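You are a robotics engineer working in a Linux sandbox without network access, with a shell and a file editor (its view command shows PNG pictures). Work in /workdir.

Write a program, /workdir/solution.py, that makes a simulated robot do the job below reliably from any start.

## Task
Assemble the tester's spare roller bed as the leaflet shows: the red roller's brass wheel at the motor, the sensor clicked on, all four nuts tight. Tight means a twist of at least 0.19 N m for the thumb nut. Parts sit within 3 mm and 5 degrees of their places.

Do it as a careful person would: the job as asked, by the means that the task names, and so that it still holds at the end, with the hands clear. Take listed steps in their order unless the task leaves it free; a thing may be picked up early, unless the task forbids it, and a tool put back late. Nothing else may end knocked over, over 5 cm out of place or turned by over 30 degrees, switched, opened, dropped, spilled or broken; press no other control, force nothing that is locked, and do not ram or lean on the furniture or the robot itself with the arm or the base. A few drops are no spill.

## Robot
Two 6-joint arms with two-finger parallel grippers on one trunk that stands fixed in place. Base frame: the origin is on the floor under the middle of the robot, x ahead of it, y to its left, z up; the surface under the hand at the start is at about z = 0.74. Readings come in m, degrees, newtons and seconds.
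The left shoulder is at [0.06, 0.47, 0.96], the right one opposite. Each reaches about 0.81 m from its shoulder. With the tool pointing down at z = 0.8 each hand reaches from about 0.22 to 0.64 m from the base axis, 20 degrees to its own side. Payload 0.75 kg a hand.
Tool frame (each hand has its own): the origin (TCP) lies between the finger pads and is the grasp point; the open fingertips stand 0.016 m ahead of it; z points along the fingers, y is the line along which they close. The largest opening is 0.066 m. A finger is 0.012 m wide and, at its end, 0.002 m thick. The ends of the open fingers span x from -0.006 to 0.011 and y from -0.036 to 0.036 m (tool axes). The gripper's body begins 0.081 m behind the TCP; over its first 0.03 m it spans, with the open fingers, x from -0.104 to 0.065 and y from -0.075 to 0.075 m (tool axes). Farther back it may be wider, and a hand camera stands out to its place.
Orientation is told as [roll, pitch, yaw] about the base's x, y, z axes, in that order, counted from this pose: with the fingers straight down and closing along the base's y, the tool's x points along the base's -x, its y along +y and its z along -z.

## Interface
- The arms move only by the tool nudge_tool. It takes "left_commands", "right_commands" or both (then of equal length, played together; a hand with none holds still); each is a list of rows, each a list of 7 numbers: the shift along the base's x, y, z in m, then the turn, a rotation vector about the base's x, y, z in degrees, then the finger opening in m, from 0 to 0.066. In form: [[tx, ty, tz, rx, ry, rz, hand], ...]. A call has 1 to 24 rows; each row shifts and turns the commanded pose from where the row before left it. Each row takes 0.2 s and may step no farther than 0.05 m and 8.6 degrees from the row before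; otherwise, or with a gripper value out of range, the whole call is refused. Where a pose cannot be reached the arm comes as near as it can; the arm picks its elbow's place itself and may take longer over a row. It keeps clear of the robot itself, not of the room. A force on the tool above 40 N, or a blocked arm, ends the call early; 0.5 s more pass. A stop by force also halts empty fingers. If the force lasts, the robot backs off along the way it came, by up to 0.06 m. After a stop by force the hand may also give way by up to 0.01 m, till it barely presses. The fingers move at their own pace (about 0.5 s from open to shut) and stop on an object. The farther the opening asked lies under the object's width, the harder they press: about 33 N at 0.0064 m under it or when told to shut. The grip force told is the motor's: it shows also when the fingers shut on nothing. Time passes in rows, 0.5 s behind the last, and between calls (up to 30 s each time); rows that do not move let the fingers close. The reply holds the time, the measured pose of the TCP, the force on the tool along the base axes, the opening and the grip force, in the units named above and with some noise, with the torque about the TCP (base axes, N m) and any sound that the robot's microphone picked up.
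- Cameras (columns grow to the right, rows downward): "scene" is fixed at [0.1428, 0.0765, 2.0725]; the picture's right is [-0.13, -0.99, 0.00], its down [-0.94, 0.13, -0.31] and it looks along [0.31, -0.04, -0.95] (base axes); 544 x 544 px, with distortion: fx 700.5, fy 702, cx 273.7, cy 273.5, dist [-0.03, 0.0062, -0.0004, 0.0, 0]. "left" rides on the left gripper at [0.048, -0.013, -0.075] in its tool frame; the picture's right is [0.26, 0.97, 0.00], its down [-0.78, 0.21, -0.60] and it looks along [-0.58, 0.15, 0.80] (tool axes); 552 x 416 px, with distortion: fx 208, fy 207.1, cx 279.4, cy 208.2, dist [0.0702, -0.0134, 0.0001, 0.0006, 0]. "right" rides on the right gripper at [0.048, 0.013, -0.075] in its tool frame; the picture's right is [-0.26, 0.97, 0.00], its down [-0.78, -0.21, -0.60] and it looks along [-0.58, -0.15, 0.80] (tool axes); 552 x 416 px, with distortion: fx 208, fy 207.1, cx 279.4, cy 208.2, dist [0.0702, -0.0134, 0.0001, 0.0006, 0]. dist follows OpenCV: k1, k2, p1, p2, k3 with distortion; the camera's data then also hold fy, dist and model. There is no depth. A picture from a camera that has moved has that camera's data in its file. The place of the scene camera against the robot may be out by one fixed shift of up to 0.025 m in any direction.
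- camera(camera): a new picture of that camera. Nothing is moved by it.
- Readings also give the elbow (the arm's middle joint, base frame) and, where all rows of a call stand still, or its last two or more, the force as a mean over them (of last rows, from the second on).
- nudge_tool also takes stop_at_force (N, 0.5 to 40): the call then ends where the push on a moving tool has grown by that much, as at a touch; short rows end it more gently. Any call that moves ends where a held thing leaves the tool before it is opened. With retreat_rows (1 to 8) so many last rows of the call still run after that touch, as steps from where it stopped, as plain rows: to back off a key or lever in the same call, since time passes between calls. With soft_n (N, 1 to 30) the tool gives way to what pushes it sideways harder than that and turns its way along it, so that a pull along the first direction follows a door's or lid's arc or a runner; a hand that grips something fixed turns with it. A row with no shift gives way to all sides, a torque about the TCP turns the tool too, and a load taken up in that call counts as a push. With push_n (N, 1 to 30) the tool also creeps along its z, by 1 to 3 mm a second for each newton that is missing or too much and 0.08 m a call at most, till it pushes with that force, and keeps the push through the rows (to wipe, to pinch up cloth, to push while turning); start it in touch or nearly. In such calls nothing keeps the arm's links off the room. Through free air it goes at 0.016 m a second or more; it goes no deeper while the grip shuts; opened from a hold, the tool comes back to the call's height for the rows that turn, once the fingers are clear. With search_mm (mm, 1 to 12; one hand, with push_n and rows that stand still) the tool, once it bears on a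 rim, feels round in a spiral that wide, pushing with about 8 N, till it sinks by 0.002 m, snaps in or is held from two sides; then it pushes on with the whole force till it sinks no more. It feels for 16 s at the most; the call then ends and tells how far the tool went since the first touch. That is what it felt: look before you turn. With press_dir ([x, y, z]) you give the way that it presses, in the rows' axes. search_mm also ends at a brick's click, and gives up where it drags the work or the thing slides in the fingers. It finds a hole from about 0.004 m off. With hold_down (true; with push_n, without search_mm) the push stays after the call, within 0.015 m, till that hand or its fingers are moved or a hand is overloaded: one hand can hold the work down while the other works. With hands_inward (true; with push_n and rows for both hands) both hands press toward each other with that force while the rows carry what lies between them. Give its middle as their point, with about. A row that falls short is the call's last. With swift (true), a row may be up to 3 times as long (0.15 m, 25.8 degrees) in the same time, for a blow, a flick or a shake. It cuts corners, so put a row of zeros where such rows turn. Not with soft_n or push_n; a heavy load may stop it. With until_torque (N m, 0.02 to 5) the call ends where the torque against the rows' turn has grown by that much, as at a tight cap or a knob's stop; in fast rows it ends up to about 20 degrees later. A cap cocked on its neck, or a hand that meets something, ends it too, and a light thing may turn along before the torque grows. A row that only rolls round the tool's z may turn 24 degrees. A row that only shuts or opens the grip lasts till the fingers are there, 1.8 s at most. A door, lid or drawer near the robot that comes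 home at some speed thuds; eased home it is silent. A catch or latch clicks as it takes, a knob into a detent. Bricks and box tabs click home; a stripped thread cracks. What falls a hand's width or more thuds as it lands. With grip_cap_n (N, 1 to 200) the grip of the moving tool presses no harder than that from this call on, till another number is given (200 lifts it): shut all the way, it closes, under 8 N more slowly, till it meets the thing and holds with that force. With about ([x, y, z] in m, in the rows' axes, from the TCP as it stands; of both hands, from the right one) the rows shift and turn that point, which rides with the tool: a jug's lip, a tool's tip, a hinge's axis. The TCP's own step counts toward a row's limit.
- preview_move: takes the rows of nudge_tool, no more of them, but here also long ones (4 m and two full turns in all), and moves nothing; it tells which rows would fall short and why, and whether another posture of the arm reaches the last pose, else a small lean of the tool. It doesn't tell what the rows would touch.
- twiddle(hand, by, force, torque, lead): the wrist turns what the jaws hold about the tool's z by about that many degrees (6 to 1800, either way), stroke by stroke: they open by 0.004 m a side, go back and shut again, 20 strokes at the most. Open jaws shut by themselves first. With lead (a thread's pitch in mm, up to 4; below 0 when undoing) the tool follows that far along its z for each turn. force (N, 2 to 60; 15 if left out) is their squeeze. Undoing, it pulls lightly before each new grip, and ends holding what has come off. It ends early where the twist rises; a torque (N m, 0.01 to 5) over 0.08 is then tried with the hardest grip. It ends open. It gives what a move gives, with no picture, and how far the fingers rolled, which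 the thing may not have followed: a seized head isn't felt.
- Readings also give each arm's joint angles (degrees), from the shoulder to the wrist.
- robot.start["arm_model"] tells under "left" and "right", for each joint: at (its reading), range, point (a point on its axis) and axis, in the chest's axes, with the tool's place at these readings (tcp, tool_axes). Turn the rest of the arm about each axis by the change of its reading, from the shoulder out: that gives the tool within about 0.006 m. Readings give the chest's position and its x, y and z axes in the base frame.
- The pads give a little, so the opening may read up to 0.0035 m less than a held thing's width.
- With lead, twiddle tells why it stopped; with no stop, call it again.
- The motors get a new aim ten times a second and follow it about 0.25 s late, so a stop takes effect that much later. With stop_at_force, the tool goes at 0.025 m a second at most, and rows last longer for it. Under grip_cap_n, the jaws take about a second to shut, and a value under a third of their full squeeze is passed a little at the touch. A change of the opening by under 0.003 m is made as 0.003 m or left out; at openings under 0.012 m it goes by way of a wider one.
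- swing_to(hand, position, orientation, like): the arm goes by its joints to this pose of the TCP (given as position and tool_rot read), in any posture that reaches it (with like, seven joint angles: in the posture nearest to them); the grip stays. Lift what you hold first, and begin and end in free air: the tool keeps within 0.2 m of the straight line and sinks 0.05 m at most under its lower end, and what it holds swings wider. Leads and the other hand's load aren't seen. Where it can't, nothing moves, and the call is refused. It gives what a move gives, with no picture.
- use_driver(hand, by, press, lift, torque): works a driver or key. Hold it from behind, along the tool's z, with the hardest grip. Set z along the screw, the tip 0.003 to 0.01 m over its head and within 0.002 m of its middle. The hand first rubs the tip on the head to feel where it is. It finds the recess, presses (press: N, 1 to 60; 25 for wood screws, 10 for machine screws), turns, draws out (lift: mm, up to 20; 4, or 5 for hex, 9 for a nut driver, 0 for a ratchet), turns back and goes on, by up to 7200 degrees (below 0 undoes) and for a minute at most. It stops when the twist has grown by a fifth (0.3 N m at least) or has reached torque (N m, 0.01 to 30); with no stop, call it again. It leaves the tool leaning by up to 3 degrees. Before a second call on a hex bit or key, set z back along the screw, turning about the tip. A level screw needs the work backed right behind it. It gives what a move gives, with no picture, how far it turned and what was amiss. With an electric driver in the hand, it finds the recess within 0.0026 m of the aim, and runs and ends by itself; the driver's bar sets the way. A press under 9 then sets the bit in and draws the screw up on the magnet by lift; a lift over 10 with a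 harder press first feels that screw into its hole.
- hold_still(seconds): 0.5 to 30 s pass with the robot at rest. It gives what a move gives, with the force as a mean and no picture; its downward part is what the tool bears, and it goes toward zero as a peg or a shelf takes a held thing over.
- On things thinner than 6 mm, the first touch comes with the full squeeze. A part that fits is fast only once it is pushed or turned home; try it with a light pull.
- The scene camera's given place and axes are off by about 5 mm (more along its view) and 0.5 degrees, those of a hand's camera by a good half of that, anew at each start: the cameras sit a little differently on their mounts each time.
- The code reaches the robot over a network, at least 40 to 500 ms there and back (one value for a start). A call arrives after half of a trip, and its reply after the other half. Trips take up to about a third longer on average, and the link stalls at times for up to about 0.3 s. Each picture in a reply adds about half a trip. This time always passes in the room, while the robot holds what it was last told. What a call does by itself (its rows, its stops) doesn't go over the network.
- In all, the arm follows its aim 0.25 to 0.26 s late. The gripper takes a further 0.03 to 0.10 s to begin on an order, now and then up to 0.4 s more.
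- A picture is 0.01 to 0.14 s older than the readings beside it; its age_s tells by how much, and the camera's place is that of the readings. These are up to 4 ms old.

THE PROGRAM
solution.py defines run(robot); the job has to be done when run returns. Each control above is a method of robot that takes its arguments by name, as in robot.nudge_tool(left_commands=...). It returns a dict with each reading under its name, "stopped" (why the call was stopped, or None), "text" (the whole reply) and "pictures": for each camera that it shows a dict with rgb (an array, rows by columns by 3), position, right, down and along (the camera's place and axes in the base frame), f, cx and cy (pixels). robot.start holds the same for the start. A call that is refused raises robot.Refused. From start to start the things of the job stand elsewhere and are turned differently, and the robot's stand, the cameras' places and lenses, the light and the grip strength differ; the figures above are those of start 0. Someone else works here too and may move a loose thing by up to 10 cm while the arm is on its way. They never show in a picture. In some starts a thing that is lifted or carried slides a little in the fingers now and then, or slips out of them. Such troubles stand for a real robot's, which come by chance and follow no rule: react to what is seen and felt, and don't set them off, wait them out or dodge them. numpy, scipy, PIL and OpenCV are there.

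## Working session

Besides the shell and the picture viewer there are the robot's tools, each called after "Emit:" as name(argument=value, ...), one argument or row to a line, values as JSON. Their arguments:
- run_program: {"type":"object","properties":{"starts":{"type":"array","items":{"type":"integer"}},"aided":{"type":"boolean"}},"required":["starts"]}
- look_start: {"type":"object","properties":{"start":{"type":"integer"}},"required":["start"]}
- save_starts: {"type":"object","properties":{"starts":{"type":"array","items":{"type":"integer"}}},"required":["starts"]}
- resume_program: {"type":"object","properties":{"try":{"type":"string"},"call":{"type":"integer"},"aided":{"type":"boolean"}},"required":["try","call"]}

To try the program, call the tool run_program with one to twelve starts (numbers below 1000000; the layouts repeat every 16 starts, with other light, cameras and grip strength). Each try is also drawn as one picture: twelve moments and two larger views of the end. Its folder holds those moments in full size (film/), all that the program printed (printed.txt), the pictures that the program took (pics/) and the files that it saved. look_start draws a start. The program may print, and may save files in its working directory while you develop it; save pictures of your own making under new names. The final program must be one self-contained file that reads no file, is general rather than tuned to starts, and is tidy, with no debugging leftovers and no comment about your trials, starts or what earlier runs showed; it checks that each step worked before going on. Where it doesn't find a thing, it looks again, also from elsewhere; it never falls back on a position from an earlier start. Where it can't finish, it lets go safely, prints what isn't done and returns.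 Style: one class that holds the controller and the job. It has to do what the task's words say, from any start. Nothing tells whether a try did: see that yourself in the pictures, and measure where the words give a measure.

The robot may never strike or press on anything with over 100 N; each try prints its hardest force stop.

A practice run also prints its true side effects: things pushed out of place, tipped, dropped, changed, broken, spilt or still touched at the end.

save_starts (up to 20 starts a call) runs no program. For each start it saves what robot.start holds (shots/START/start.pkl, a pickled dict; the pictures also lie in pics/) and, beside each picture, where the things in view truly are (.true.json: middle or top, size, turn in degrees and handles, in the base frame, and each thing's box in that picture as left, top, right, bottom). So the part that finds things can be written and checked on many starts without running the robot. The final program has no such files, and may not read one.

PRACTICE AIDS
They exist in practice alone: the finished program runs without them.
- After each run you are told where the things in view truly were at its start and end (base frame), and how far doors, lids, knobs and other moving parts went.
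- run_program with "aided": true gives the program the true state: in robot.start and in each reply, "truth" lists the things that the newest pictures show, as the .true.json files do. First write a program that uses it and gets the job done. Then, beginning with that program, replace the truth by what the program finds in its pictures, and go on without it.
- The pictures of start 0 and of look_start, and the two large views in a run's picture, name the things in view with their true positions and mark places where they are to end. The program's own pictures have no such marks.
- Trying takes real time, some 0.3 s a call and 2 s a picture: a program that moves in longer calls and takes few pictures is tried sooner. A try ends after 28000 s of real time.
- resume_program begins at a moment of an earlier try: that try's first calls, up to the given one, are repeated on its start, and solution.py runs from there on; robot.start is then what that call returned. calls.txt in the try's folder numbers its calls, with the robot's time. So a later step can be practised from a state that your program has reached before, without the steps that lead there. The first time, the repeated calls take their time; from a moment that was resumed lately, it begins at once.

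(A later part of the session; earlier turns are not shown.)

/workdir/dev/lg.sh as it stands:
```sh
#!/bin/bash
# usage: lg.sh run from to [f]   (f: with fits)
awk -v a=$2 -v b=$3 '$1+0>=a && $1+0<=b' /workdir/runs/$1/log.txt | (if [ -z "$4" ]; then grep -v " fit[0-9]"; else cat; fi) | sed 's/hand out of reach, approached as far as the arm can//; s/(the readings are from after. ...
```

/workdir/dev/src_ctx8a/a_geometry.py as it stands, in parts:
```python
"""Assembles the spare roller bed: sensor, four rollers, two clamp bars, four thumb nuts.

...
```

```bash
cd /workdir; dev/lg.sh 041_start46 104 175 f; echo; dev/lg.sh 041_start79 86 152 f; cat dev/sf.py
```

```text
106 lower -> True [-0.23 1.09 -0.41 0.14 -0.21 0.09] lean 7 roll 0 yaw 89 [1.9, 3.6, 1.1]
107 TEXT heard: snap
110 fit_part ==== red roller [-67. 0.] t247
114 fit42 red roller score 0.66 sup 119 [-4.6 5.16 0.08 0.7 0. 0.69]
114 fit43 red roller score 0.71 sup 130 [ 4.56 -5.1 0.29 -0.2 -0. 0.76]
115 pick left [545.7 206.67 756.29] tilt 0 lean 0 roll -0 yaw -170
116 fit44 red roller score 0.70 sup 127 [-0.2 -0.13 0.08 -0.02 -0. 0.05]
118 fit45 red roller score 0.73 sup 111 [ 0.02 0.03 0.86 -0.13 0. -0.11]
121 pick -> 0.0191 [ 0. -0.34 -1.46 -0.08 0.23 0.11]
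122 fit46 red roller score 0.71 sup 82 [ 0.09 -0.52 -0.11 -0.34 0. -0.11]
122 check_wheel -> [43.59 33.02]
124 SETBACK in INJECTED DROP red roller [0.47 0.14 0.86]
125 SETBACK in fit_part : dropped
125 recover t279
133 fit47 frame score 0.66 sup 1063 [ 0.1 0.46 0.25 -0.02 -0.08 -0.05]
133 find_frame -> [ 0.35 -0.02 -0.02]
136 spot_parts -> scene rler(420 254 1.24) iler(543 258 1.29) iler(560 162 1.28) cbar(534 -361 1.55) cbar(614 -383 1.42) tnut(390 -395 1.91) tnut(469 -229 1.71) tnut(448 -281 1.66) tnut(433 
136 fit_part ==== red roller [-67. 0.] t307
139 fit48 red roller score 0.43 sup 79 [ -4.47 -5.85 -2.84 -2.39 0. -11.89]
139 fit49 red roller score 0.45 sup 82 [ 1.54 -1.86 1.22 0.81 -0. -12.83]
140 pick left [416.93 251.84 757.22] tilt 1 lean 1 roll -0 yaw -169
141 fit50 red roller score 0.45 sup 81 [ 0.3 0.28 -0.39 0.43 0. 1.99]
143 fit51 red roller score 0.38 sup 55 [ 0.54 3.42 -0.46 1.73 -0. 0.6 ]
148 pick -> 0.0191 [ 0. -1.67 -2.38 -0.41 0.39 0.08]
149 fit52 red roller score 0.69 sup 73 [ 0.09 0.73 1.87 7.61 -0.01 -0.24]
149 check_wheel -> [38.11 30.03]
151 fit53 red roller score 0.74 sup 77 [ 0.11 0.79 1.76 7.58 -0.01 -0.34]
151 fit54 frame score 0.68 sup 280 [ 0.05 2.55 0.68 0.08 0.03 -0.08]
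153 fit55 red roller score 0.70 sup 74 [ 0.13 0.81 1.94 7.65 -0.01 -0.27]
153 fit56 frame score 0.64 sup 211 [-0.14 0.16 0.33 0.01 0. -0.04]
156 lower -> True [-0.4 0.23 -0.8 -0.34 -0.09 -0.03] lean 7 roll 0 yaw -91 [-3.9, 6.9, -0.7]
157 fit57 red roller score 0.60 sup 64 [ 0.14 0.84 2.27 7.57 -0.02 -0.16]
157 fit58 frame score 0.60 sup 185 [-0.55 0.05 0.15 0.05 -0.04 -0.07]
157 looks_seated -> True
160 fit_part ==== idle roller [-33. 0.] t362
162 fit59 idle roller score 0.77 sup 111 [-3.02 9. -0.23 -0.4 -0. 0.89]
163 pick left [535.6 253.57 755.77] tilt 0 lean 14 roll -12 yaw 11
164 fit60 idle roller score 0.79 sup 116 [ 0.04 -0.58 -1.03 -0.46 0. -0.26]
166 fit61 idle roller score 0.76 sup 100 [-0.39 0.57 0.92 0.2 0. 0.05]
171 pick -> 0.0189 [-0.13 0.51 -0.63 0.09 0.13 -0.07]
172 fit62 idle roller score 0.80 sup 72 [ 0.06 -0.08 0.5 0.55 0. -0.07]
174 fit63 idle roller score 0.81 sup 72 [ 0.04 -0.05 0.69 0.77 0. -0.07]
174 fit64 frame score 0.69 sup 278 [ 0.32 0.26 -0.03 0. -0.05 0.06]

87 fit_part ==== red roller [-67. 0.] t185
90 fit30 red roller score 0.66 sup 119 [-4.63 1.45 1.28 -0.65 0. -2.57]
90 fit31 red roller score 0.81 sup 145 [ 4.63 -1.47 1.21 0.5 0. -2.55]
91 pick left [566.08 205.54 757.21] tilt 0 lean 6 roll 0 yaw -8
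92 fit32 red roller score 0.81 sup 148 [ 0.08 0.12 -0.2 0.25 -0. -0.04]
94 fit33 red roller score 0.82 sup 131 [ 0.49 -0.5 0.84 -0.27 0. 0.02]
97 STOPPED stopped in row 6 (left hand): the held thing left the tool; the commanded pose is now the measured one ['fetch', 'pick', 'move', 'send']
99 SETBACK in move : stopped in row 6 (left hand): the held thing left the tool; the commanded pose is now the measured one
99 recover t206
106 fit34 frame score 0.74 sup 1227 [-0.72 -0.01 0.2 -0. 0.05 0.04]
106 find_frame -> [ 0.33 -0. 1.58]
109 spot_parts -> scene rler(565 206 1.47) iler(574 256 1.50) iler(560 161 1.48) iler(580 304 1.44) cbar(587 -333 1.81) cbar(675 -226 1.56) tnut(546 -321 1.94) tnut(521 -231 1.83) tnut(363 -
109 fit_part ==== red roller [-67. 0.] t226
111 fit35 red roller score 0.68 sup 122 [-2.9 2.59 1.8 -0.47 0. -2.6 ]
111 fit36 red roller score 0.82 sup 147 [ 2.89 -2.59 1.67 0.34 -0. -2.59]
112 pick left [563.14 203.38 757.67] tilt 0 lean 6 roll 0 yaw -8
113 fit37 red roller score 0.80 sup 146 [-0.26 0.01 0.13 0.15 0. -0.05]
115 fit38 red roller score 0.77 sup 128 [ 0.66 -0.01 0.28 -0.31 -0. 0.05]
118 pick -> 0.0191 [ 0. 0.12 1.5 0.15 -0.21 0.34]
119 fit39 red roller score 0.89 sup 107 [ 0.05 -0.15 0.93 -0.18 0.02 -0.09]
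119 check_wheel -> [67.29 47.09]
121 SETBACK in INJECTED DROP red roller [0.49 0.12 0.85]
122 SETBACK in fit_part : dropped
122 recover t249
129 fit40 frame score 0.75 sup 1234 [-0.24 -0.02 0.05 0.02 0.05 0.02]
129 find_frame -> [ 0.33 -0. 1.58]
132 spot_parts -> scene rler(428 90 1.62) iler(560 161 1.53) iler(574 256 1.52) iler(580 304 1.44) cbar(587 -332 1.81) cbar(675 -226 1.56) tnut(546 -321 1.94) tnut(521 -231 1.83) tnut(363 -3
132 fit_part ==== red roller [-67. 0.] t269
134 fit41 red roller score 0.65 sup 110 [ 0.96 2.52 -5.16 -1.01 -0. 0.48]
134 fit42 red roller score 0.80 sup 142 [-0.99 -2.48 -5.38 1.03 0. 0.46]
135 pick left [427.85 92.67 750.62] tilt 1 lean 1 roll -0 yaw -65
136 fit43 red roller score 0.79 sup 141 [ 0.03 0.15 -0.26 0.33 -0. -0.06]
138 fit44 red roller score 0.85 sup 136 [-0.09 0.02 0.52 0.11 -0. 0.03]
143 pick -> 0.0191 [-0. -1.71 -2.63 -0.24 0.03 0.11]
144 fit45 red roller score 0.79 sup 94 [ 0.11 0.42 1.07 0.04 -0. -0.22]
144 check_wheel -> [55.42 38.55]
146 fit46 red roller score 0.79 sup 101 [ 0. 1.56 0.6 0.04 -0. -0.15]
146 fit47 frame score 0.59 sup 165 [ 1.52 -1.13 0.87 -0.06 0.09 -0.11]
148 fit48 red roller score 0.78 sup 98 [ 0.15 1.64 0.94 -0.44 -0. -0.17]
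148 fit49 frame score 0.65 sup 190 [ 0.17 0.15 0.4 -0.27 0.06 0.04]
150 lower -> True [-0.37 -0.87 -0.03 -0.23 -0.07 -0.4 ] lean 12 roll 12 yaw -180 [1.1, 0.1, 2.5]
151 fit50 red roller score 0.63 sup 76 [ 0.15 0.74 1.51 -0.44 -0. -0.1 ]
151 fit51 frame score 0.65 sup 170 [-0.43 -0.23 0.5 -0.15 -0.06 0.09]
151 looks_seated -> True
exec(open('/workdir/dev/lib.py').read())
# sf.py run:fit[+fit] ...   env B=x0,y0,x1,y1 crop (in picture px), Z zoom, C cols
ims=[]; z=float(os.environ.get('Z',2)); box=[int(x) for x in os.environ.get('B','0,0,552,544').split(',')]
run=None
for a in sys.argv[1:]:
    if ':' in a: run,a=a.split(':')
    items=[]; txt=''
    for k,i in enumerate(a.split('+')):
        v,shape,guess,doubt,others,fit=load_fit('/workdir/runs/'+run,i)
        if os.environ.get('G'): items.append((shape,guess,(0,200,255),others))
        items.append((shape,fit.T,[(255,0,0),(0,0,255)][k],others)); txt+=' %s %.2f %.0f'%(i,fit.score,fit.support)
    zz=int(np.ceil(z)); im=overlay(v,[] if os.environ.get('N') else items,zz,mask=not os.environ.get('N'))[box[1]*zz:box[3]*zz,box[0]*zz:box[2]*zz].copy()
    if zz!=z: im=cv2.resize(im,None,fx=z/zz,fy=z/zz,interpolation=cv2.INTER_AREA)
    cv2.putText(im,run[4:]+txt,(4,16),0,.55,(255,0,255),2); ims.append(im)
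sheet(ims,int(os.environ.get('C',3)))
```

```bash
cd /workdir; N=1 Z=1 C=3 B=0,0,552,416 python3 dev/sf.py 041_start46:42 46 49 51 52 57; ls runs/041_start46 runs/041_start46/film; cat runs/041_start46/printed.txt | head -60; tail -15 runs/041_start79/log.txt
```

```text
runs/041_start46:
calls.pkl
calls.txt
ck_110.pkl
ck_125.pkl
ck_136.pkl
ck_160.pkl
ck_185.pkl
ck_210.pkl
ck_235.pkl
ck_259.pkl
ck_29.pkl
ck_304.pkl
ck_325.pkl
ck_395.pkl
ck_419.pkl
ck_479.pkl
ck_508.pkl
ck_56.pkl
ck_588.pkl
ck_615.pkl
ck_69.pkl
ck_697.pkl
ck_79.pkl
film
film.png
fits
log.txt
pics
printed.txt
solution.py
times.txt

runs/041_start46/film:
00_0s.png
01_52s.png
02_113s.png
03_174s.png
04_260s.png
05_383s.png
06_565s.png
07_701s.png
08_865s.png
09_1066s.png
10_1390s.png
11_1556s.png
The roller bed is assembled.
469    fit139 frame score 0.73 sup 1498 [-1.18 -0.61 -0.02 -0.08  0.23 -0.03]
469   find_frame -> [ 0.33 -0.    1.58]
472   spot_parts -> scene iler(498 104 1.44) cbar(588 -333 1.80) cbar(675 -226 1.56) tnut(546 -321 1.94) tnut(522 -231 1.80) tnut(364 -365 1.75) tnut(501 -283 1.70)
472 fit_part ==== idle roller [67.  0.] t1063
475    fit140 idle roller score 0.81 sup 111 [ 1.63 -1.21 -6.21 -0.31 -0.    0.01]
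477 pick left [499.37 105.5  749.79] tilt 0 lean 14 roll -12 yaw -4
478    fit141 idle roller score 0.78 sup 112 [-0.63  1.53 -0.59  0.2   0.    0.01]
480    fit142 idle roller score 0.76 sup 96 [-0.13  0.14  0.97  0.53  0.   -0.03]
483 SETBACK in pick : the fingers don't get down to the idle roller
483 recover  t1093
   TRUE drive roller [-67.    8.5  19. ] yaw -180 tilt 97
   TRUE idle roller [32.  -0.5 19. ] yaw -180 tilt 8
   TRUE idle roller [-33.    0.5  19. ] yaw -180 tilt 7
   TRUE speed sensor [ 0.   0.5 12. ] yaw 1 tilt 0
END t1099 real 1489 cpu 148
```

View /workdir/pics/a.png

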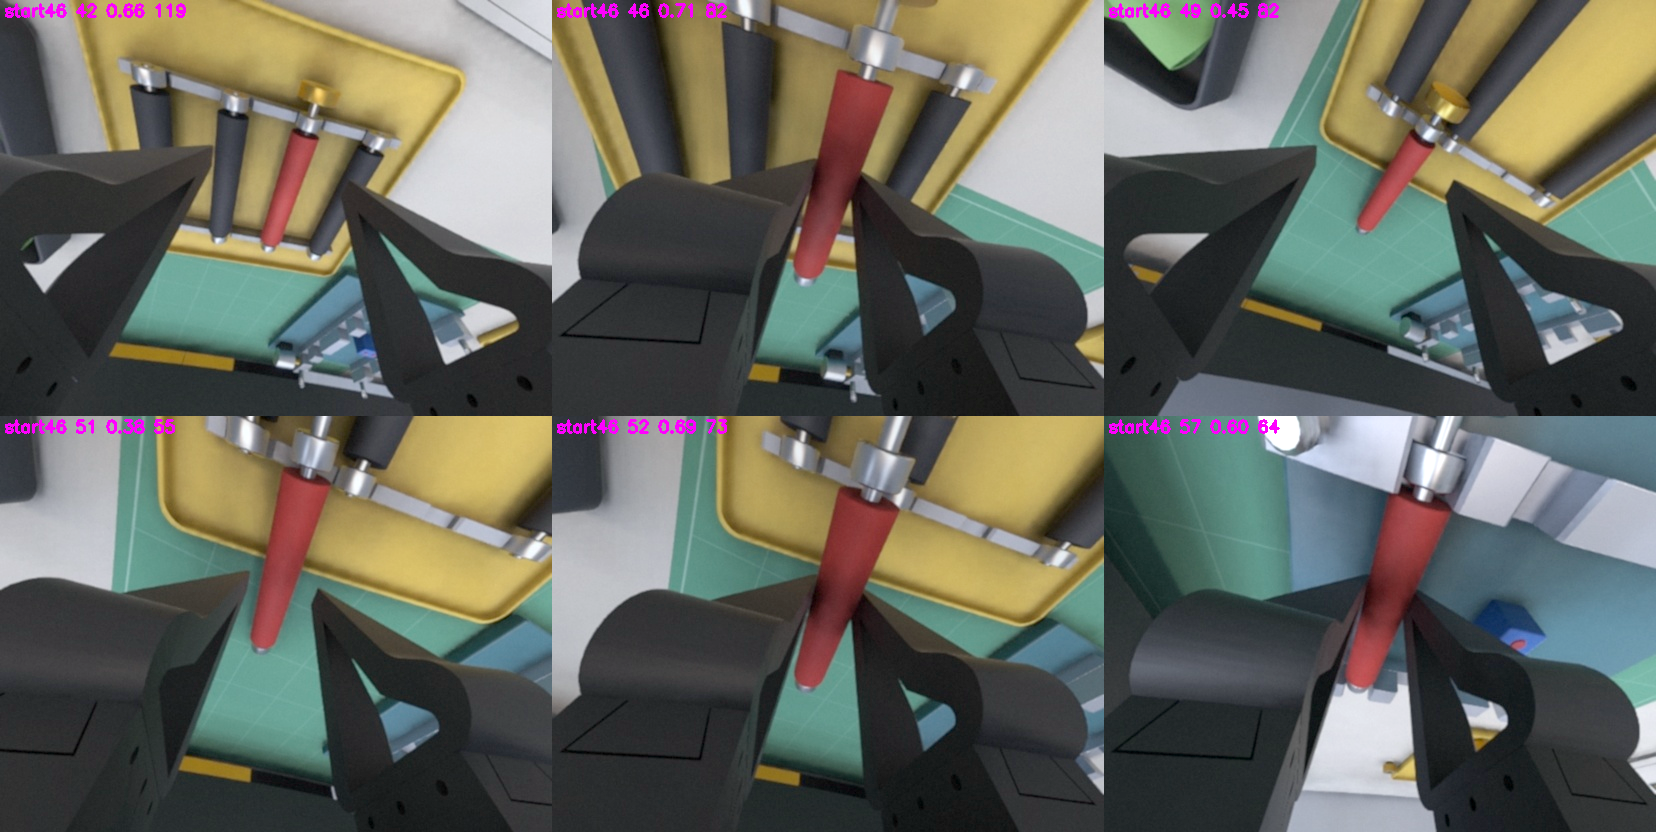

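```bash
cd /workdir; for d in runs/041_*; do echo $d; grep TRUE $d/log.txt | sed 's/ *TRUE//; s/  */ /g' | tr '\n' ';' | sed 's/thumb nut/n/g; s/idle roller/i/g; s/clamp bar/b/g; s/speed sensor/s/g; s/yaw [-0-9]* tilt/t/g'; echo; done
```

```text
runs/041_start37
 i [32.8 0.17 19. ] t 83; i [-33.39 -0.22 19. ] t 37; i [66.86 -0.21 19. ] t 7; b [ 1.47 -60.8 33. ] t 0; b [-0.99 61.67 33. ] t 0; s [-0.26 0.47 12. ] t 0; n [ 98.72 -60.58 46. ] t 0; n [-98.31 60.46 46. ] t 0; n [97.26 61.82 46. ] t 0;
runs/041_start46
 drive roller [-67.85 9.31 19. ] t 143; i [66.34 -0.35 19. ] t 7; i [-33.7 0.91 19. ] t 7; i [32.31 1.06 19. ] t 7; b [ 0.25 61.51 33. ] t 0; b [ -1.6 -61.54 33. ] t 0; s [-0.69 0.49 12. ] t 0; n [-97.77 61.8 46. ] t 0; n [ 97.4 -60.81 46. ] t 0; n [98.29 60.22 46. ] t 0; n [-98.64 -60.23 46. ] t 0;
runs/041_start71
 drive roller [-67. 7.5 19. ] t 7; i [66. 0.5 19. ] t 7; i [-34. -0.5 19. ] t 7; i [33. 0.5 19. ] t 23; b [ -0. -62.5 33. ] t 0; b [-1. 61.5 33. ] t 0; s [ 0. -0.5 12. ] t 0; n [-98. 60.5 46. ] t 0; n [-98. -61.5 46. ] t 0; n [ 98. -61.5 46. ] t 0; n [98. 60.5 46. ] t 0;
runs/041_start73
 drive roller [-66.85 9.33 19. ] t 7; i [32.34 -0.94 19. ] t 53; i [-33.68 -0.09 19. ] t 23; i [67.36 -1.33 19. ] t 7; b [-0.75 61.49 33. ] t 0; b [ 0.4 -61.51 33. ] t 0; s [ 0.31 0.5 12. ] t 0; n [ 98.4 -60.79 46. ] t 0; n [-97.75 60.8 46. ] t 0; n [-97.62 -61.22 46. ] t 0; n [98.27 61.22 46. ] t 0;
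runs/041_start77
 drive roller [-66. 9.5 19. ] t 7; i [34. -0.5 19. ] t 53; i [-33. 1.5 19. ] t 7; i [67. -0.5 19. ] t 23; b [105. -29.5 21. ] t 15; b [ 1. 61.5 33. ] t 0; s [-0. -0.5 12. ] t 0; n [-97. 61.5 54. ] t 0; n [127. 35.5 -1. ] t 90; n [-98. -60.5 46. ] t 0;
runs/041_start79
 drive roller [-67. 8.5 19. ] t 97; i [32. -0.5 19. ] t 8; i [-33. 0.5 19. ] t 7; s [ 0. 0.5 12. ] t 0;
runs/041_start80
 drive roller [-67.18 8.67 19. ] t 7; i [-33.33 0.08 19. ] t 7; i [66.66 -1.67 19. ] t 157; i [31.7 0.94 19. ] t 23; b [-0.25 61.51 33. ] t 0; b [ -0.4 -61.51 33. ] t 0; s [-0.33 -0.5 12. ] t 0; n [-98.4 -60.79 46. ] t 0; n [-98.27 61.22 46. ] t 0; n [97.74 59.8 46. ] t 0; n [ 97.61 -62.22 46. ] t 0;
runs/041_start81
 drive roller [-67. 6.5 19. ] t 7; i [66. 0.5 19. ] t 7; i [33. -0.5 19. ] t 23; i [-34. -0.5 19. ] t 7; b [-1. 61.5 33. ] t 0; b [ 0. -62.5 33. ] t 0; s [ 0. -0.5 12. ] t 0; n [ 98. -61.5 46. ] t 0; n [-98. 60.5 46. ] t 0; n [98. 60.5 46. ] t 0; n [-98. -61.5 46. ] t 0;
runs/041_start82
 drive roller [-66. 8.5 19. ] t 37; i [34. 0.5 19. ] t 83; i [68. 0.5 19. ] t 113; i [-32. 0.5 19. ] t 7; b [ 0. 61.5 33. ] t 0; b [ 1. -61.5 33. ] t 0; s [ 0. -0.5 12. ] t 0; n [-98. 60.5 46. ] t 0; n [-97. -61.5 46. ] t 0; n [98. 61.5 46. ] t 0; n [ 99. -60.5 46. ] t 0;
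runs/041_start86
 drive roller [-67. 7.5 19. ] t 37; i [32. 1.5 19. ] t 23; i [-33. 0.5 19. ] t 7; i [67. 0.5 19. ] t 37; b [-1. 61.5 33. ] t 0; b [ -0. -61.5 33. ] t 0; s [ 0. -0.5 12. ] t 0; n [ 98. -60.5 46. ] t 0; n [97. 61.5 46. ] t 0; n [-98. -61.5 46. ] t 0; n [-99. 60.5 46. ] t 0;
runs/041_start88
 drive roller [-67. 6.5 19. ] t 7; i [67. 0.5 19. ] t 7; i [-33. -1.5 19. ] t 7; i [33. -1.5 19. ] t 7; b [ 1. 60.5 33. ] t 0; b [ 0. -61.5 33. ] t 0; s [ 0. -0.5 12. ] t 0; n [-98. -60.5 46. ] t 0; n [ 98. -61.5 46. ] t 0; n [-98. 61.5 46. ] t 0; n [98. 60.5 46. ] t 0;
runs/041_start92
 drive roller [-66.85 9.33 19. ] t 7; i [-32.7 0.93 19. ] t 7; i [66.32 0.65 19. ] t 7; i [32.33 0.06 19. ] t 7; b [ -0.6 -61.52 33. ] t 0; b [ 0.23 62.51 33. ] t 0; s [ 0.31 0.5 12. ] t 0; n [-97.64 -60.22 46. ] t 0; n [-97.77 61.8 46. ] t 0; n [ 98.4 -60.79 46. ] t 0; n [98.27 61.22 46. ] t 0;
```

```bash
cd /workdir; dev/lg.sh 041_start77 195 320 | cut -c1-200; 
```

```text
196 pick -> 0.0155 [ 1.02 0. -0.41 0.16 -0.04 -0.02]
206 lower -> True [-0.09 -0.2 -1.75 0.06 -0.07 0.28] lean 3 roll 0 yaw 90 [-7.7, -10.4, -1.0]
207 lower -> True [-1.16 0.53 -2.02 0.06 0.13 0.19] lean 3 roll 0 yaw 90 [3.1, 4.4, -0.5]
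208 lower -> True [-1.24 0.42 -1.01 0.16 0.03 0.17] lean 3 roll 0 yaw 90 [-6.1, -8.9, -2.6]
209 looks_seated -> True
212 fit_part ==== clamp bar [ 0. -61.] t399
219 slide -> [ 413.97 -430.67 753.59] [ -0.95 -16.67 0. ] lean 1 roll 0 yaw 5
219 make_room -> True [ 413.64 -436.46 745.53]
221 spot_parts -> scene cbar(414 -446 1.45) tnut(444 -337 1.80) tnut(486 -321 1.79) tnut(444 -233 1.76) tnut(465 -180 1.62)
229 slide -> [ 413.62 -438.6 754.02] [-0.63 -8.7 0. ] lean 1 roll 1 yaw 4
229 make_room -> True [ 413.2 -444.39 745.96]
231 spot_parts -> scene cbar(414 -448 1.45) tnut(444 -337 1.79) tnut(486 -321 1.78) tnut(444 -233 1.76) tnut(465 -180 1.61)
238 slide -> [ 413.31 -439.81 753.33] [-0.53 -7.46 0. ] lean 1 roll 0 yaw 4
238 make_room -> True [ 412.9 -445.6 745.25]
240 spot_parts -> scene cbar(414 -449 1.46) tnut(444 -337 1.80) tnut(486 -321 1.78) tnut(444 -233 1.76) tnut(465 -180 1.60)
247 slide -> [ 414.62 -440.44 753.72] [-0.5 -7.07 0. ] lean 1 roll 0 yaw 4
247 make_room -> True [ 414.21 -446.23 745.65]
249 spot_parts -> scene cbar(416 -450 1.47) tnut(444 -337 1.80) tnut(486 -321 1.78) tnut(444 -233 1.75) tnut(465 -180 1.60)
256 slide -> [ 415.62 -441.42 753.76] [-0.52 -7.6 0. ] lean 1 roll 1 yaw 4
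256 make_room -> True [ 415.22 -447.2 745.69]
258 spot_parts -> scene cbar(415 -450 1.45) tnut(444 -337 1.80) tnut(486 -321 1.80) tnut(444 -233 1.76) tnut(465 -180 1.62)
260 make_room -> False [ 415. -448.15 745.75]
261 pick right [ 415. -448.15 745.75] tilt 91 lean 5 roll -5 yaw -4
267 pick -> 0.0112 [1. 0.75 0.08 0.01 0.06 0.1 ]
267 free_place -> [ 0.34 -0.43 0.76] lean 44 roll 44 yaw -30
275 spot_parts -> scene cbar(341 -426 1.52) tnut(444 -337 1.80) tnut(486 -321 1.79) tnut(444 -233 1.76) tnut(465 -180 1.61)
275 SETBACK in fetch : the clamp bar can't be gripped so that it fits
275 recover t552
278 find_frame -> [ 0.33 0. -1.58]
279 spot_parts -> scene cbar(341 -426 1.52) tnut(486 -321 1.80) tnut(444 -337 1.79) tnut(444 -233 1.76) tnut(465 -180 1.62)
279 fit_part ==== clamp bar [ 0. -61.] t556
281 make_room -> False [ 340.1 -428.29 750.23]
282 pick right [ 340.1 -428.29 750.23] tilt 1 lean 5 roll -0 yaw -30
288 pick -> 0.0152 [-0.49 0. 0.34 -0.03 0.17 0.06]
299 lower -> True [ 0.97 0.62 -0.68 0.04 -0.18 -0.24] lean 2 roll -0 yaw 90 [1.8, 4.6, 1.9]
300 lower -> True [ 1.29 0.48 -0.46 0.24 -0.19 0.24] lean 2 roll -0 yaw 90 [-2.3, -5.1, 0.1]
301 lower -> True [ 1.22 1.47 2.58 0.64 -0.29 0.23] lean 2 roll -0 yaw 90 [-0.8, -4.1, 2.4]
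302 looks_seated -> True
305 fit_part ==== thumb nut [-98. -61.] t611
308 pick right [ 484.19 -318.75 759.86] tilt 0 lean 8 roll 0 yaw 20
314 pick -> 0.0245 [-0.65 1.13 -0.98 0.08 0. 0.14]
317 TEXT heard: thud
317 SETBACK in INJECTED DROP thumb nut [ 0.38 -0.11 0.86]
318 SETBACK in fit_part : dropped
318 recover t641
```

```bash
cd /workdir; dev/lg.sh 041_start77 318 510 f | grep -v "frame score\|run_nut" | cut -c1-160 | head -110
```

```text
318 SETBACK in fit_part : dropped
318 recover t641
323 find_frame -> [ 0.33 0. -1.57]
324 spot_parts -> scene tnut(445 -337 1.83) tnut(444 -233 1.78) tnut(466 -180 1.61) tnut(364 -126 1.43)
324 fit_part ==== thumb nut [-98. -61.] t648
326 fit141 thumb nut score 0.67 sup 57 [ 0.66 1.71 2.37 -0.17 -0.29 -0. ]
326 fit142 thumb nut score 0.27 sup 28 [1.85 0.65 0.42 0.13 4.97 0. ]
326 fit143 thumb nut score 0.28 sup 29 [ 0.23 2.32 0.65 0.18 -4.81 0. ]
326 fit144 thumb nut score 0.28 sup 20 [ 3.88 -0.78 -7.34 0.01 12.85 -0. ]
326 fit145 thumb nut score 0.25 sup 22 [-0.42 -0.49 8.09 0.35 -4.67 0. ]
326 fit146 thumb nut score 0.29 sup 29 [ 1.97 -5.37 5.44 0.01 -4.2 -0. ]
326 fit147 thumb nut score 0.25 sup 25 [-1.39 -1.41 -1.31 -0.09 -5.22 0. ]
326 fit148 thumb nut score 0.33 sup 30 [-2.75 0.04 6.39 0.24 6.47 0. ]
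326 fit149 thumb nut score 0.24 sup 22 [ 2.67 -4.46 -2.82 -0.17 -4.94 -0. ]
326 fit150 thumb nut score 0.37 sup 41 [ 0.79 -1.34 -6.56 -0.27 0.25 -0. ]
327 pick right [ 442.43 -335.06 759.37] tilt 0 lean 8 roll 0 yaw 20
328 fit151 thumb nut score 0.68 sup 58 [ 0.12 -0.06 0.27 -0.18 -0.23 -0. ]
330 fit152 thumb nut score 0.63 sup 53 [-0.42 -0.03 0.24 -0.28 0. 0. ]
334 pick -> 0.023 [-0.72 1.25 0.37 -0.04 -0.01 -0.18]
335 fit153 thumb nut score 0.86 sup 41 [ 0.32 -0.4 0.77 0.37 0.26 0.01]
337 fit154 thumb nut score 0.94 sup 45 [ 0.41 -0.61 0.41 0.4 0.27 0.01]
339 fit156 thumb nut score 0.94 sup 45 [ 0.39 -0.56 0.47 0.44 0.3 0.01]
345 lower -> True [ 1.04 1.19 3.29 0.25 -0.24 0.07] lean 8 roll -0 yaw 75 [-0.8, -4.0, -0.5]
347 holds_fast -> False
349 fit158 thumb nut score 0.93 sup 46 [ 0.87 -1.41 -0.02 0.4 0.27 0.01]
355 lower -> True [-0.43 -0.21 1.29 -0.02 0.04 0.01] lean 8 roll -0 yaw 75 [-1.2, -1.7, 1.2]
357 holds_fast -> True
360 screw_down ==== t724
364 fit160 thumb nut score 0.86 sup 71 [ 0.18 -1.27 0.2 0.01 -0.06 0. ]
374 fit161 thumb nut score 0.82 sup 68 [ 0. -1.31 0.12 -0.06 -0.02 -0. ]
381 fit162 thumb nut score 0.83 sup 69 [ 0. -1.22 0.21 -0.05 -0.04 0. ]
392 fit163 thumb nut score 0.84 sup 70 [ 0.28 -1.37 0.14 0.02 -0.06 0. ]
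398 fit164 thumb nut score 0.84 sup 70 [ 0.11 -1.18 0.26 -0.01 -0.05 -0. ]
407 fit165 thumb nut score 0.82 sup 68 [ 0.07 -1.39 0.25 0.02 -0.05 0. ]
414 fit166 thumb nut score 0.84 sup 69 [ 0.05 -1.18 0.19 0.01 -0.05 -0. ]
424 fit167 thumb nut score 0.83 sup 68 [ 0.19 -1.08 0.3 -0.01 -0.05 -0. ]
431 wring_nut -> 0.44 0.0243
433 screw_down -> turned 2069
433 fit_part ==== thumb nut [-98. 61.] t877
437 fit168 thumb nut score 0.65 sup 56 [-0.56 2.22 0.88 -0.44 -0. -0. ]
437 fit169 thumb nut score 0.25 sup 26 [-0.91 -2.26 -5.7 0.09 3.15 0. ]
437 fit170 thumb nut score 0.26 sup 26 [ 1.55 1.36 -6.02 -0.14 -4.28 -0. ]
437 fit171 thumb nut score 0.24 sup 23 [ 3.08 0.32 -1.56 0.15 -3.88 -0. ]
437 fit172 thumb nut score 0.28 sup 29 [ 1.15 -5.66 6.99 -0.07 -0.66 0. ]
437 fit173 thumb nut score 0.33 sup 31 [ 0.41 -6.18 -3.18 0.12 1.31 -0. ]
437 fit174 thumb nut score 0.24 sup 23 [ 1. -6.35 6.61 -0. -5.51 0. ]
437 fit175 thumb nut score 0.25 sup 23 [-2.06 -4.97 7.1 0.26 -3.6 0. ]
437 fit176 thumb nut score 0.28 sup 29 [-2.97 -0.5 -2.37 0.08 -6.81 -0. ]
437 fit177 thumb nut score 0.38 sup 42 [-0.48 -1.42 -5.23 -0.3 -0.04 -0. ]
438 pick right [ 441.72 -232.18 757.88] tilt 0 lean 24 roll -0 yaw 5
439 fit178 thumb nut score 0.68 sup 58 [ 0.05 -0.2 -0.03 -0.28 -0.07 -0. ]
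441 fit179 thumb nut score 0.78 sup 70 [-0.34 -0.06 0.56 -0.06 0.03 -0. ]
445 pick -> 0.023 [ 0.12 -0.45 -0.37 -0.04 -0.16 0.15]
446 fit180 thumb nut score 0.76 sup 46 [ 0.98 -2.57 1.48 -0.04 0.25 0.28]
448 fit181 thumb nut score 0.81 sup 49 [ 0.99 -2.68 1.36 0.11 0.29 0.28]
450 fit183 thumb nut score 0.79 sup 48 [ 0.98 -2.66 1.39 0.11 0.29 0.28]
456 lower -> True [-2.4 -2.54 0.38 -0.76 0.31 0.07] lean 24 roll 0 yaw 60 [-4.0, -5.5, 11.5]
458 STOPPED stopped in row 4 (right hand): the held thing left the tool; the commanded pose is now the measured one ['start_nut', 'holds_fast', 'move', 'send']
460 SETBACK in move : stopped in row 4 (right hand): the held thing left the tool; the commanded pose is now the measured one
460 recover t933
465 find_frame -> [ 0.33 0. -1.57]
466 spot_parts -> scene tnut(466 -181 1.63) tnut(363 -126 1.33)
466 fit_part ==== thumb nut [-98. 61.] t941
468 fit186 thumb nut score 0.73 sup 62 [-0.99 1.31 1.35 -0.32 -0.25 -0. ]
468 fit187 thumb nut score 0.24 sup 25 [-1.4 -0.72 -2.28 0.08 -1.99 -0. ]
468 fit188 thumb nut score 0.28 sup 29 [-0.09 2.1 -3.61 0.14 -0.35 -0. ]
468 fit189 thumb nut score 0.30 sup 31 [ 1.7 0.07 -1.96 0.06 1.29 0. ]
468 fit190 thumb nut score 0.23 sup 21 [ 5.33 -5.65 -2.03 0.17 3.87 -0. ]
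468 fit191 thumb nut score 0.25 sup 25 [ 1.42 -7.89 3.93 -0.07 6.09 -0. ]
468 fit192 thumb nut score 0.34 sup 32 [-0.49 -3.61 -1.82 -0.08 -5.44 0. ]
468 fit193 thumb nut score 0.30 sup 29 [ -0.52 -10.04 2.53 0.12 -7.6 0. ]
468 fit194 thumb nut score 0.29 sup 27 [-2.2 -2.87 6.52 0.04 -0.61 0. ]
468 fit195 thumb nut score 0.45 sup 50 [-0.77 -1.14 -6.23 -0.28 0.2 -0. ]
469 pick right [ 464.54 -180.75 758.35] tilt 0 lean 24 roll 0 yaw 5
470 fit196 thumb nut score 0.68 sup 58 [ 0.76 0.79 -0.35 -0.52 -0.06 -0. ]
472 fit197 thumb nut score 0.78 sup 71 [-0.27 0.02 0.43 0.09 0.04 -0. ]
477 pick -> 0.0232 [ 0.2 -0.75 0.78 0.02 -0.08 -0.07]
478 fit198 thumb nut score 0.67 sup 41 [ 0.97 -2.21 1.3 -0.35 0.27 0.39]
480 fit199 thumb nut score 0.64 sup 39 [ 0.77 -1.73 1.49 -0.41 0.2 0.33]
486 fit201 thumb nut score 0.81 sup 50 [ 0.84 -2.12 2.14 -0.04 0.09 0.17]
492 lower -> False [ 1.49 4.59 13.5 1.66 -0.76 -0.21] lean 24 roll 0 yaw 60 [-4.3, -8.1, 24.4]
494 fit203 thumb nut score 0.82 sup 51 [ 0.82 -2.3 4.35 -1.73 -0.41 0.12]
500 STOPPED stopped in row 6 (right hand): the force on the tool passed its limit at 50 N 
502 SETBACK in move : stopped in row 6 (right hand): the force on the tool passed its limit at 50 N 
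502 recover t1009
505 free_place -> [ 0.33 -0.29 0.76] lean 22 roll -0 yaw -45
```

View /workdir/runs/041_start77/film.png

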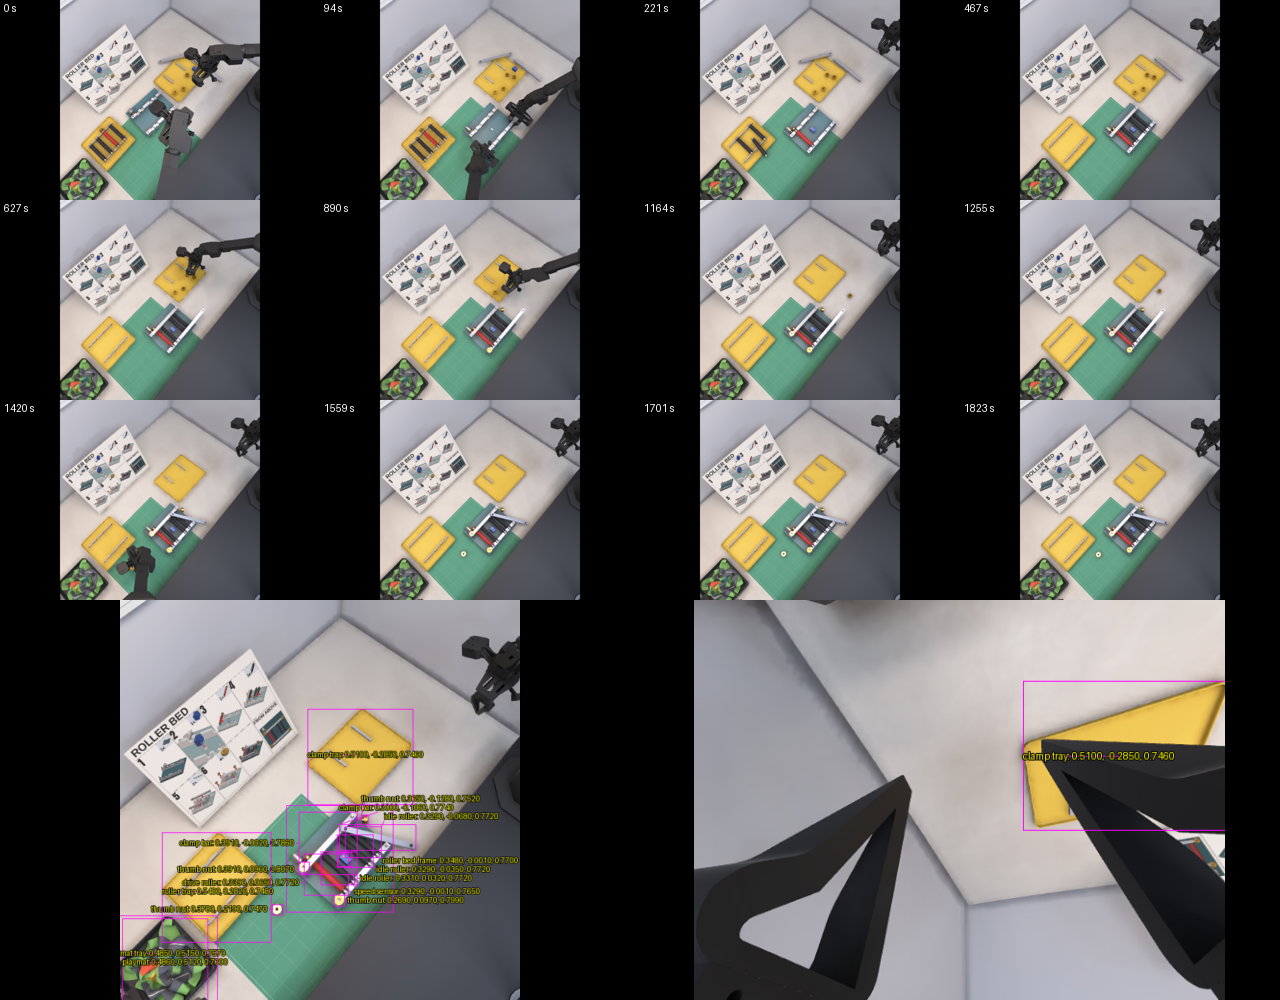

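```bash
cd /workdir; dev/lg.sh 041_start77 279 316 f | cut -c1-160 | grep -v "thumb nut score"
```

```text
279 spot_parts -> scene cbar(341 -426 1.52) tnut(486 -321 1.80) tnut(444 -337 1.79) tnut(444 -233 1.76) tnut(465 -180 1.62)
279 fit_part ==== clamp bar [ 0. -61.] t556
281 fit114 clamp bar score 0.71 sup 149 [-2.96 0.92 -9.37 0.47 0.81 0.15]
281 fit115 clamp bar score 0.49 sup 88 [ -7.72 -17.09 -1.97 -0.34 0.07 -1.11]
281 fit116 clamp bar score 0.65 sup 137 [-3.9 0.09 -5.73 0.07 -2.37 -0.82]
281 fit117 clamp bar score 0.80 sup 169 [ -2.83 -0.7 -11.32 -0.46 1.03 -0.01]
281 make_room -> False [ 340.1 -428.29 750.23]
282 pick right [ 340.1 -428.29 750.23] tilt 1 lean 5 roll -0 yaw -30
283 fit118 clamp bar score 0.72 sup 153 [ 0.21 0.32 -1.02 0.56 0.79 0.14]
285 fit119 clamp bar score 0.39 sup 61 [0. 2.4 1.36 0.1 0.39 0.59]
288 pick -> 0.0152 [-0.49 0. 0.34 -0.03 0.17 0.06]
289 fit120 clamp bar score 0.34 sup 44 [ 0.2 0.25 -0.3 0.08 4.25 -0.07]
292 fit121 clamp bar score 0.45 sup 56 [ -0.23 0.35 -1.93 0.08 -11.84 -0.49]
292 fit122 frame score 0.74 sup 467 [ 2.48 0.98 0.43 0.13 -0.07 0.22]
294 fit123 clamp bar score 0.40 sup 52 [-0.41 0.14 2.21 0.01 -4.06 -0.37]
294 fit124 frame score 0.67 sup 314 [ 1.11 -0.15 -0.01 0. -0.06 -0.02]
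299 lower -> True [ 0.97 0.62 -0.68 0.04 -0.18 -0.24] lean 2 roll -0 yaw 90 [1.8, 4.6, 1.9]
300 lower -> True [ 1.29 0.48 -0.46 0.24 -0.19 0.24] lean 2 roll -0 yaw 90 [-2.3, -5.1, 0.1]
301 lower -> True [ 1.22 1.47 2.58 0.64 -0.29 0.23] lean 2 roll -0 yaw 90 [-0.8, -4.1, 2.4]
302 fit125 clamp bar score 0.66 sup 82 [ -0.56 0.36 0.99 0.06 -13.13 -0.17]
302 fit126 frame score 0.73 sup 401 [ 0.66 0.17 -0.03 0.02 -0.19 0.05]
302 looks_seated -> True
305 fit_part ==== thumb nut [-98. -61.] t611
308 pick right [ 484.19 -318.75 759.86] tilt 0 lean 8 roll 0 yaw 20
314 pick -> 0.0245 [-0.65 1.13 -0.98 0.08 0. 0.14]
```

```bash
cd /workdir; Z=1 C=3 B=0,0,552,416 python3 dev/sf.py 041_start77:114 118 119 120 123+124 125+126
```

```text
(no output)
```

View /workdir/pics/a.png

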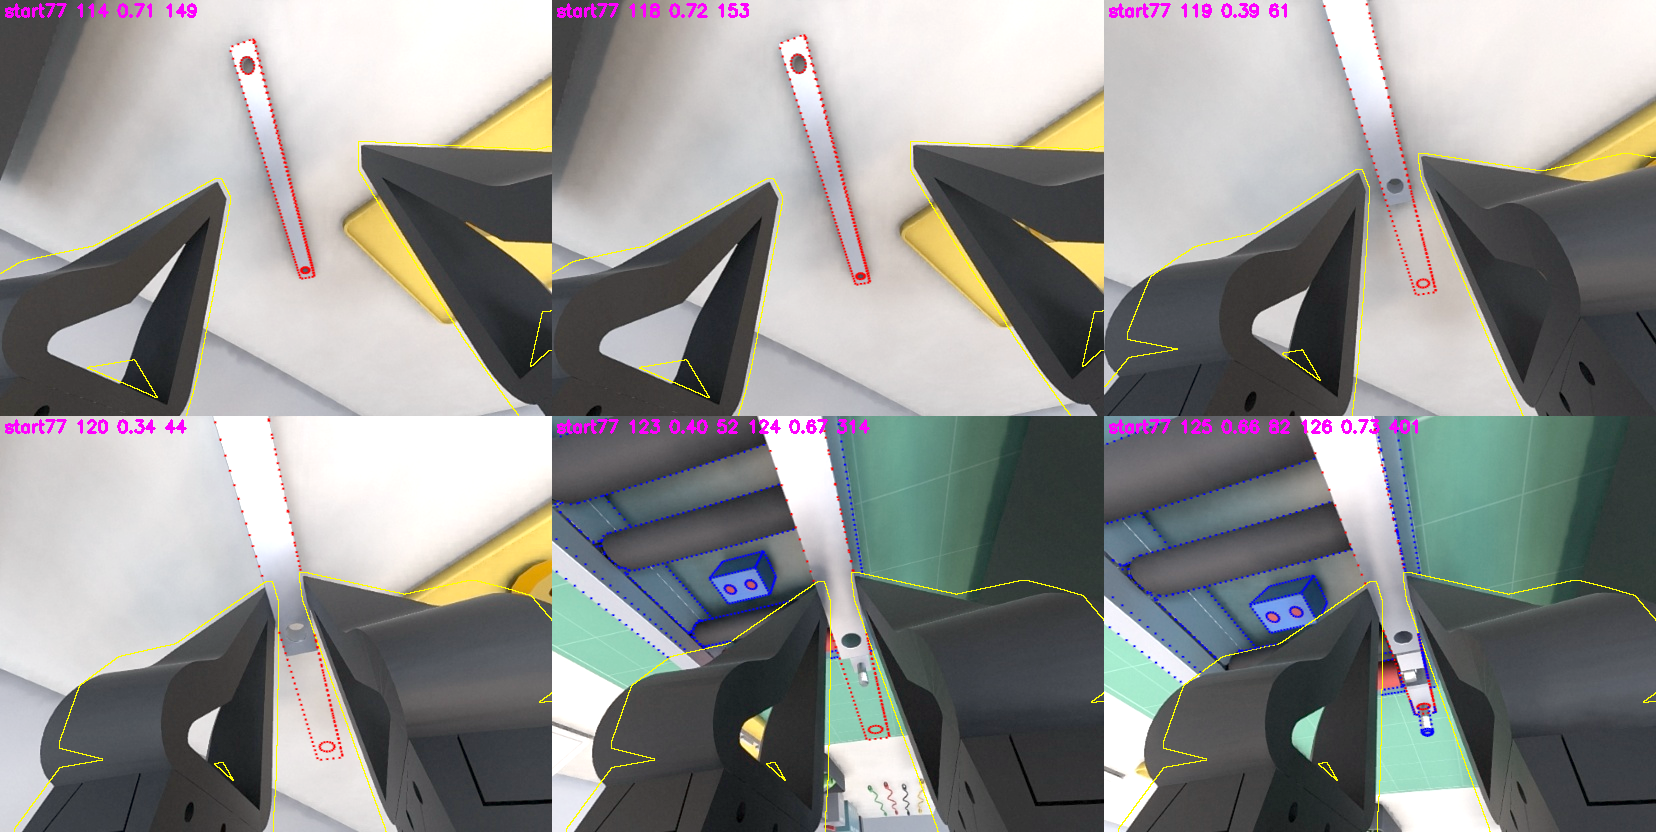

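```bash
cd /workdir; dev/lg.sh 041_start79 222 440 f | cut -c1-130 | grep -v "frame\|spot_parts\|recover\|====" | head -60; dev/lg.sh 041_start73 225 385 | cut -c1-150 | grep -v "spot_parts\|find_frame"
```

```text
225 fit77 idle roller score 0.68 sup 96 [-0.8 -0.58 -6.18 0.21 -0. -0.41]
227 pick left [496.5 109.15 749.82] tilt 0 lean 6 roll 0 yaw 174
228 fit78 idle roller score 0.78 sup 111 [ 0.83 -1.08 -0.63 0.11 0. -0.01]
230 fit79 idle roller score 0.73 sup 95 [ 0.22 -0.26 -0. 0.26 0. -0.1 ]
233 SETBACK in pick : the fingers don't get down to the idle roller
246 fit81 idle roller score 0.66 sup 95 [-0.74 -0.71 -6.05 0.22 0. -0.4 ]
247 pick left [496.64 109.19 749.95] tilt 0 lean 0 roll -0 yaw -6
248 fit82 idle roller score 0.67 sup 96 [-0. -0.1 -0.39 -0.28 -0. -0.1 ]
250 fit83 idle roller score 0.65 sup 83 [-0.3 0.04 -0.16 -0.12 -0. 0.04]
253 SETBACK in pick : the fingers don't get down to the idle roller
264 fit85 idle roller score 0.78 sup 109 [-0.66 -1.06 -6.52 -0.05 -0. -0.53]
265 pick left [496.99 109.24 749.48] tilt 0 lean 17 roll 12 yaw -9
266 fit86 idle roller score 0.76 sup 106 [ 0.19 -0.3 -0.2 -0.16 -0. -0.06]
268 fit87 idle roller score 0.77 sup 100 [-0.17 0.28 0.33 -0. -0. 0.04]
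271 SETBACK in pick : the fingers don't get down to the idle roller
276 fit88 fingers score 0.91 sup 113 [ 0.57 -2. -2.72 -0.02 -0.05 -0.02]
278 fit89 fingers score 0.93 sup 110 [-3.6 1.99 3.66 0.01 0.04 -0.01]
305 fit98 idle roller score 0.74 sup 106 [ 0.37 -2.49 -5.54 -0.4 0. -0.19]
307 pick left [498.52 108.13 750.46] tilt 0 lean 0 roll 0 yaw -6
308 fit99 idle roller score 0.68 sup 97 [-0.61 1.76 -0.67 0.19 -0. -0.04]
310 fit100 idle roller score 0.69 sup 88 [-0.34 0.05 0.09 0.21 0. 0.08]
313 SETBACK in pick : the fingers don't get down to the idle roller
325 fit102 idle roller score 0.71 sup 98 [ 0.46 -2.3 -5.95 -0.16 0. -0.3 ]
326 pick left [498.33 108.23 750.05] tilt 0 lean 0 roll -0 yaw 174
327 fit103 idle roller score 0.71 sup 101 [-0.18 0.13 0. 0.2 -0. 0.13]
329 fit104 idle roller score 0.75 sup 94 [ 0. -0.03 -0.12 -0.09 -0. -0.02]
332 SETBACK in pick : the fingers don't get down to the idle roller
344 fit106 idle roller score 0.78 sup 107 [-0.19 -1.09 -6.48 -0.17 0. -0.29]
346 pick left [497.07 107.7 749.52] tilt 0 lean 22 roll -12 yaw 170
347 fit107 idle roller score 0.72 sup 100 [ 0.63 -0.95 0.41 0.02 -0. 0.03]
349 fit108 idle roller score 0.77 sup 104 [-0.09 0.2 0.36 -0.17 0. -0.08]
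352 SETBACK in pick : the idle roller wasn't gripped
359 fit109 fingers score 0.87 sup 108 [ 0.52 -2. -2.69 0.02 -0.05 -0.01]
361 fit110 fingers score 0.93 sup 110 [-3.6 1.99 3.66 0.01 0.03 -0.02]
388 fit119 idle roller score 0.80 sup 110 [ 1.7 -2.51 -5.33 -0.85 -0. -0.76]
390 pick left [498.67 107.44 750.67] tilt 1 lean 1 roll 0 yaw -6
391 fit120 idle roller score 0.75 sup 108 [-0.61 1.58 -1.09 0.48 -0. -0.08]
393 fit121 idle roller score 0.76 sup 97 [-0.03 -0.05 0.19 0.25 0. 0.11]
397 SETBACK in pick : the idle roller wasn't gripped
410 fit123 idle roller score 0.78 sup 112 [ 2.53 -0.69 -4.72 -1.45 -0. -0.17]
411 pick left [498.93 106.45 751.28] tilt 1 lean 7 roll -0 yaw 174
412 fit124 idle roller score 0.84 sup 119 [-0.2 -0.24 -0.71 0.75 0. 0.11]
414 fit125 idle roller score 0.78 sup 102 [ 0.07 0.53 -0.14 -0.2 0. 0.01]
418 SETBACK in pick : the idle roller wasn't gripped
433 fit127 idle roller score 0.81 sup 113 [ 2.29 -1. -4.95 -1.25 0. -0.17]
434 pick left [499.22 106.18 751.05] tilt 1 lean 28 roll -12 yaw 169
435 fit128 idle roller score 0.76 sup 108 [-0.29 0.47 -0.62 0.09 0. 0.01]
437 fit129 idle roller score 0.76 sup 103 [ 0.04 0. -0.12 0.39 -0. -0.08]
439 SETBACK in pick : the idle roller wasn't gripped
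227 fit_part ==== clamp bar [ 0. -61.] t473
229 make_room -> False [ 664.26 -366.06 760.21]
230 pick right [ 664.26 -366.06 760.21] tilt 13 lean 11 roll -11 yaw 90
236 SETBACK in pick : the clamp bar wasn't gripped
236 recover t492
242 fit_part ==== clamp bar [ 0. -61.] t501
249 slide -> [ 662.17 -364.08 755.81] [42.8 0.08 -0. ] lean 18 roll -0 yaw 10
249 make_room -> True [ 662.17 -364.12 755.81]
258 slide -> [ 663. -363.8 756.92] [37.99 0.04 -0. ] lean 17 roll -0 yaw 10
258 make_room -> True [ 663. -363.81 756.92]
268 slide -> [ 677.2 -364.36 755.48] [41.78 -3.13 -0. ] lean 23 roll -0 yaw 9
268 make_room -> True [ 677.2 -364.37 755.48]
281 slide -> [ 678.44 -362.96 755.06] [-23.17 1.76 0. ] lean 5 roll -1 yaw 11
281 make_room -> True [ 678.4 -362.94 755.06]
294 slide -> [ 675.46 -363.72 755.1 ] [-22.86 1.73 0. ] lean 4 roll -1 yaw 10
294 make_room -> True [ 675.42 -363.71 755.1 ]
304 STOPPED stopped in row 8 (right hand): the force on the tool passed its limit at 40 N 
307 slide -> [ 673.13 -363.95 755.23] [42.96 -3.27 -0. ] lean 23 roll -1 yaw 10
307 make_room -> True [ 673.09 -363.94 755.23]
309 SETBACK in fetch : the clamp bar can't be gripped so that it fits
309 recover t704
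314 fit_part ==== clamp bar [ 0. -61.] t710
321 slide -> [ 672.89 -363.61 754.45] [42.44 -3.13 -0. ] lean 21 roll -0 yaw 9
321 make_room -> True [ 672.86 -363.57 754.45]
330 slide -> [ 683.47 -361.59 755.09] [42.57 -2.67 -0. ] lean 25 roll -0 yaw 9
330 make_room -> True [ 683.42 -361.57 755.09]
343 slide -> [ 691. -361.4 755.17] [-23.43 1.87 0. ] lean 10 roll -1 yaw 10
343 make_room -> True [ 690.97 -361.4 755.17]
352 slide -> [ 681.81 -362.22 755.44] [42.85 -3.42 -0. ] lean 24 roll -0 yaw 10
352 make_room -> True [ 681.75 -362.21 755.44]
361 slide -> [ 682.74 -361.71 755.78] [35.29 -2.85 -0. ] lean 22 roll -0 yaw 10
361 make_room -> True [ 682.7 -361.61 755.78]
370 slide -> [ 681.65 -361.57 756.02] [36.23 -2.91 -0. ] lean 22 roll -0 yaw 10
370 make_room -> True [ 681.63 -361.5 756.02]
372 SETBACK in fetch : the clamp bar can't be gripped so that it fits
372 recover t897
375 calibrate ====
```

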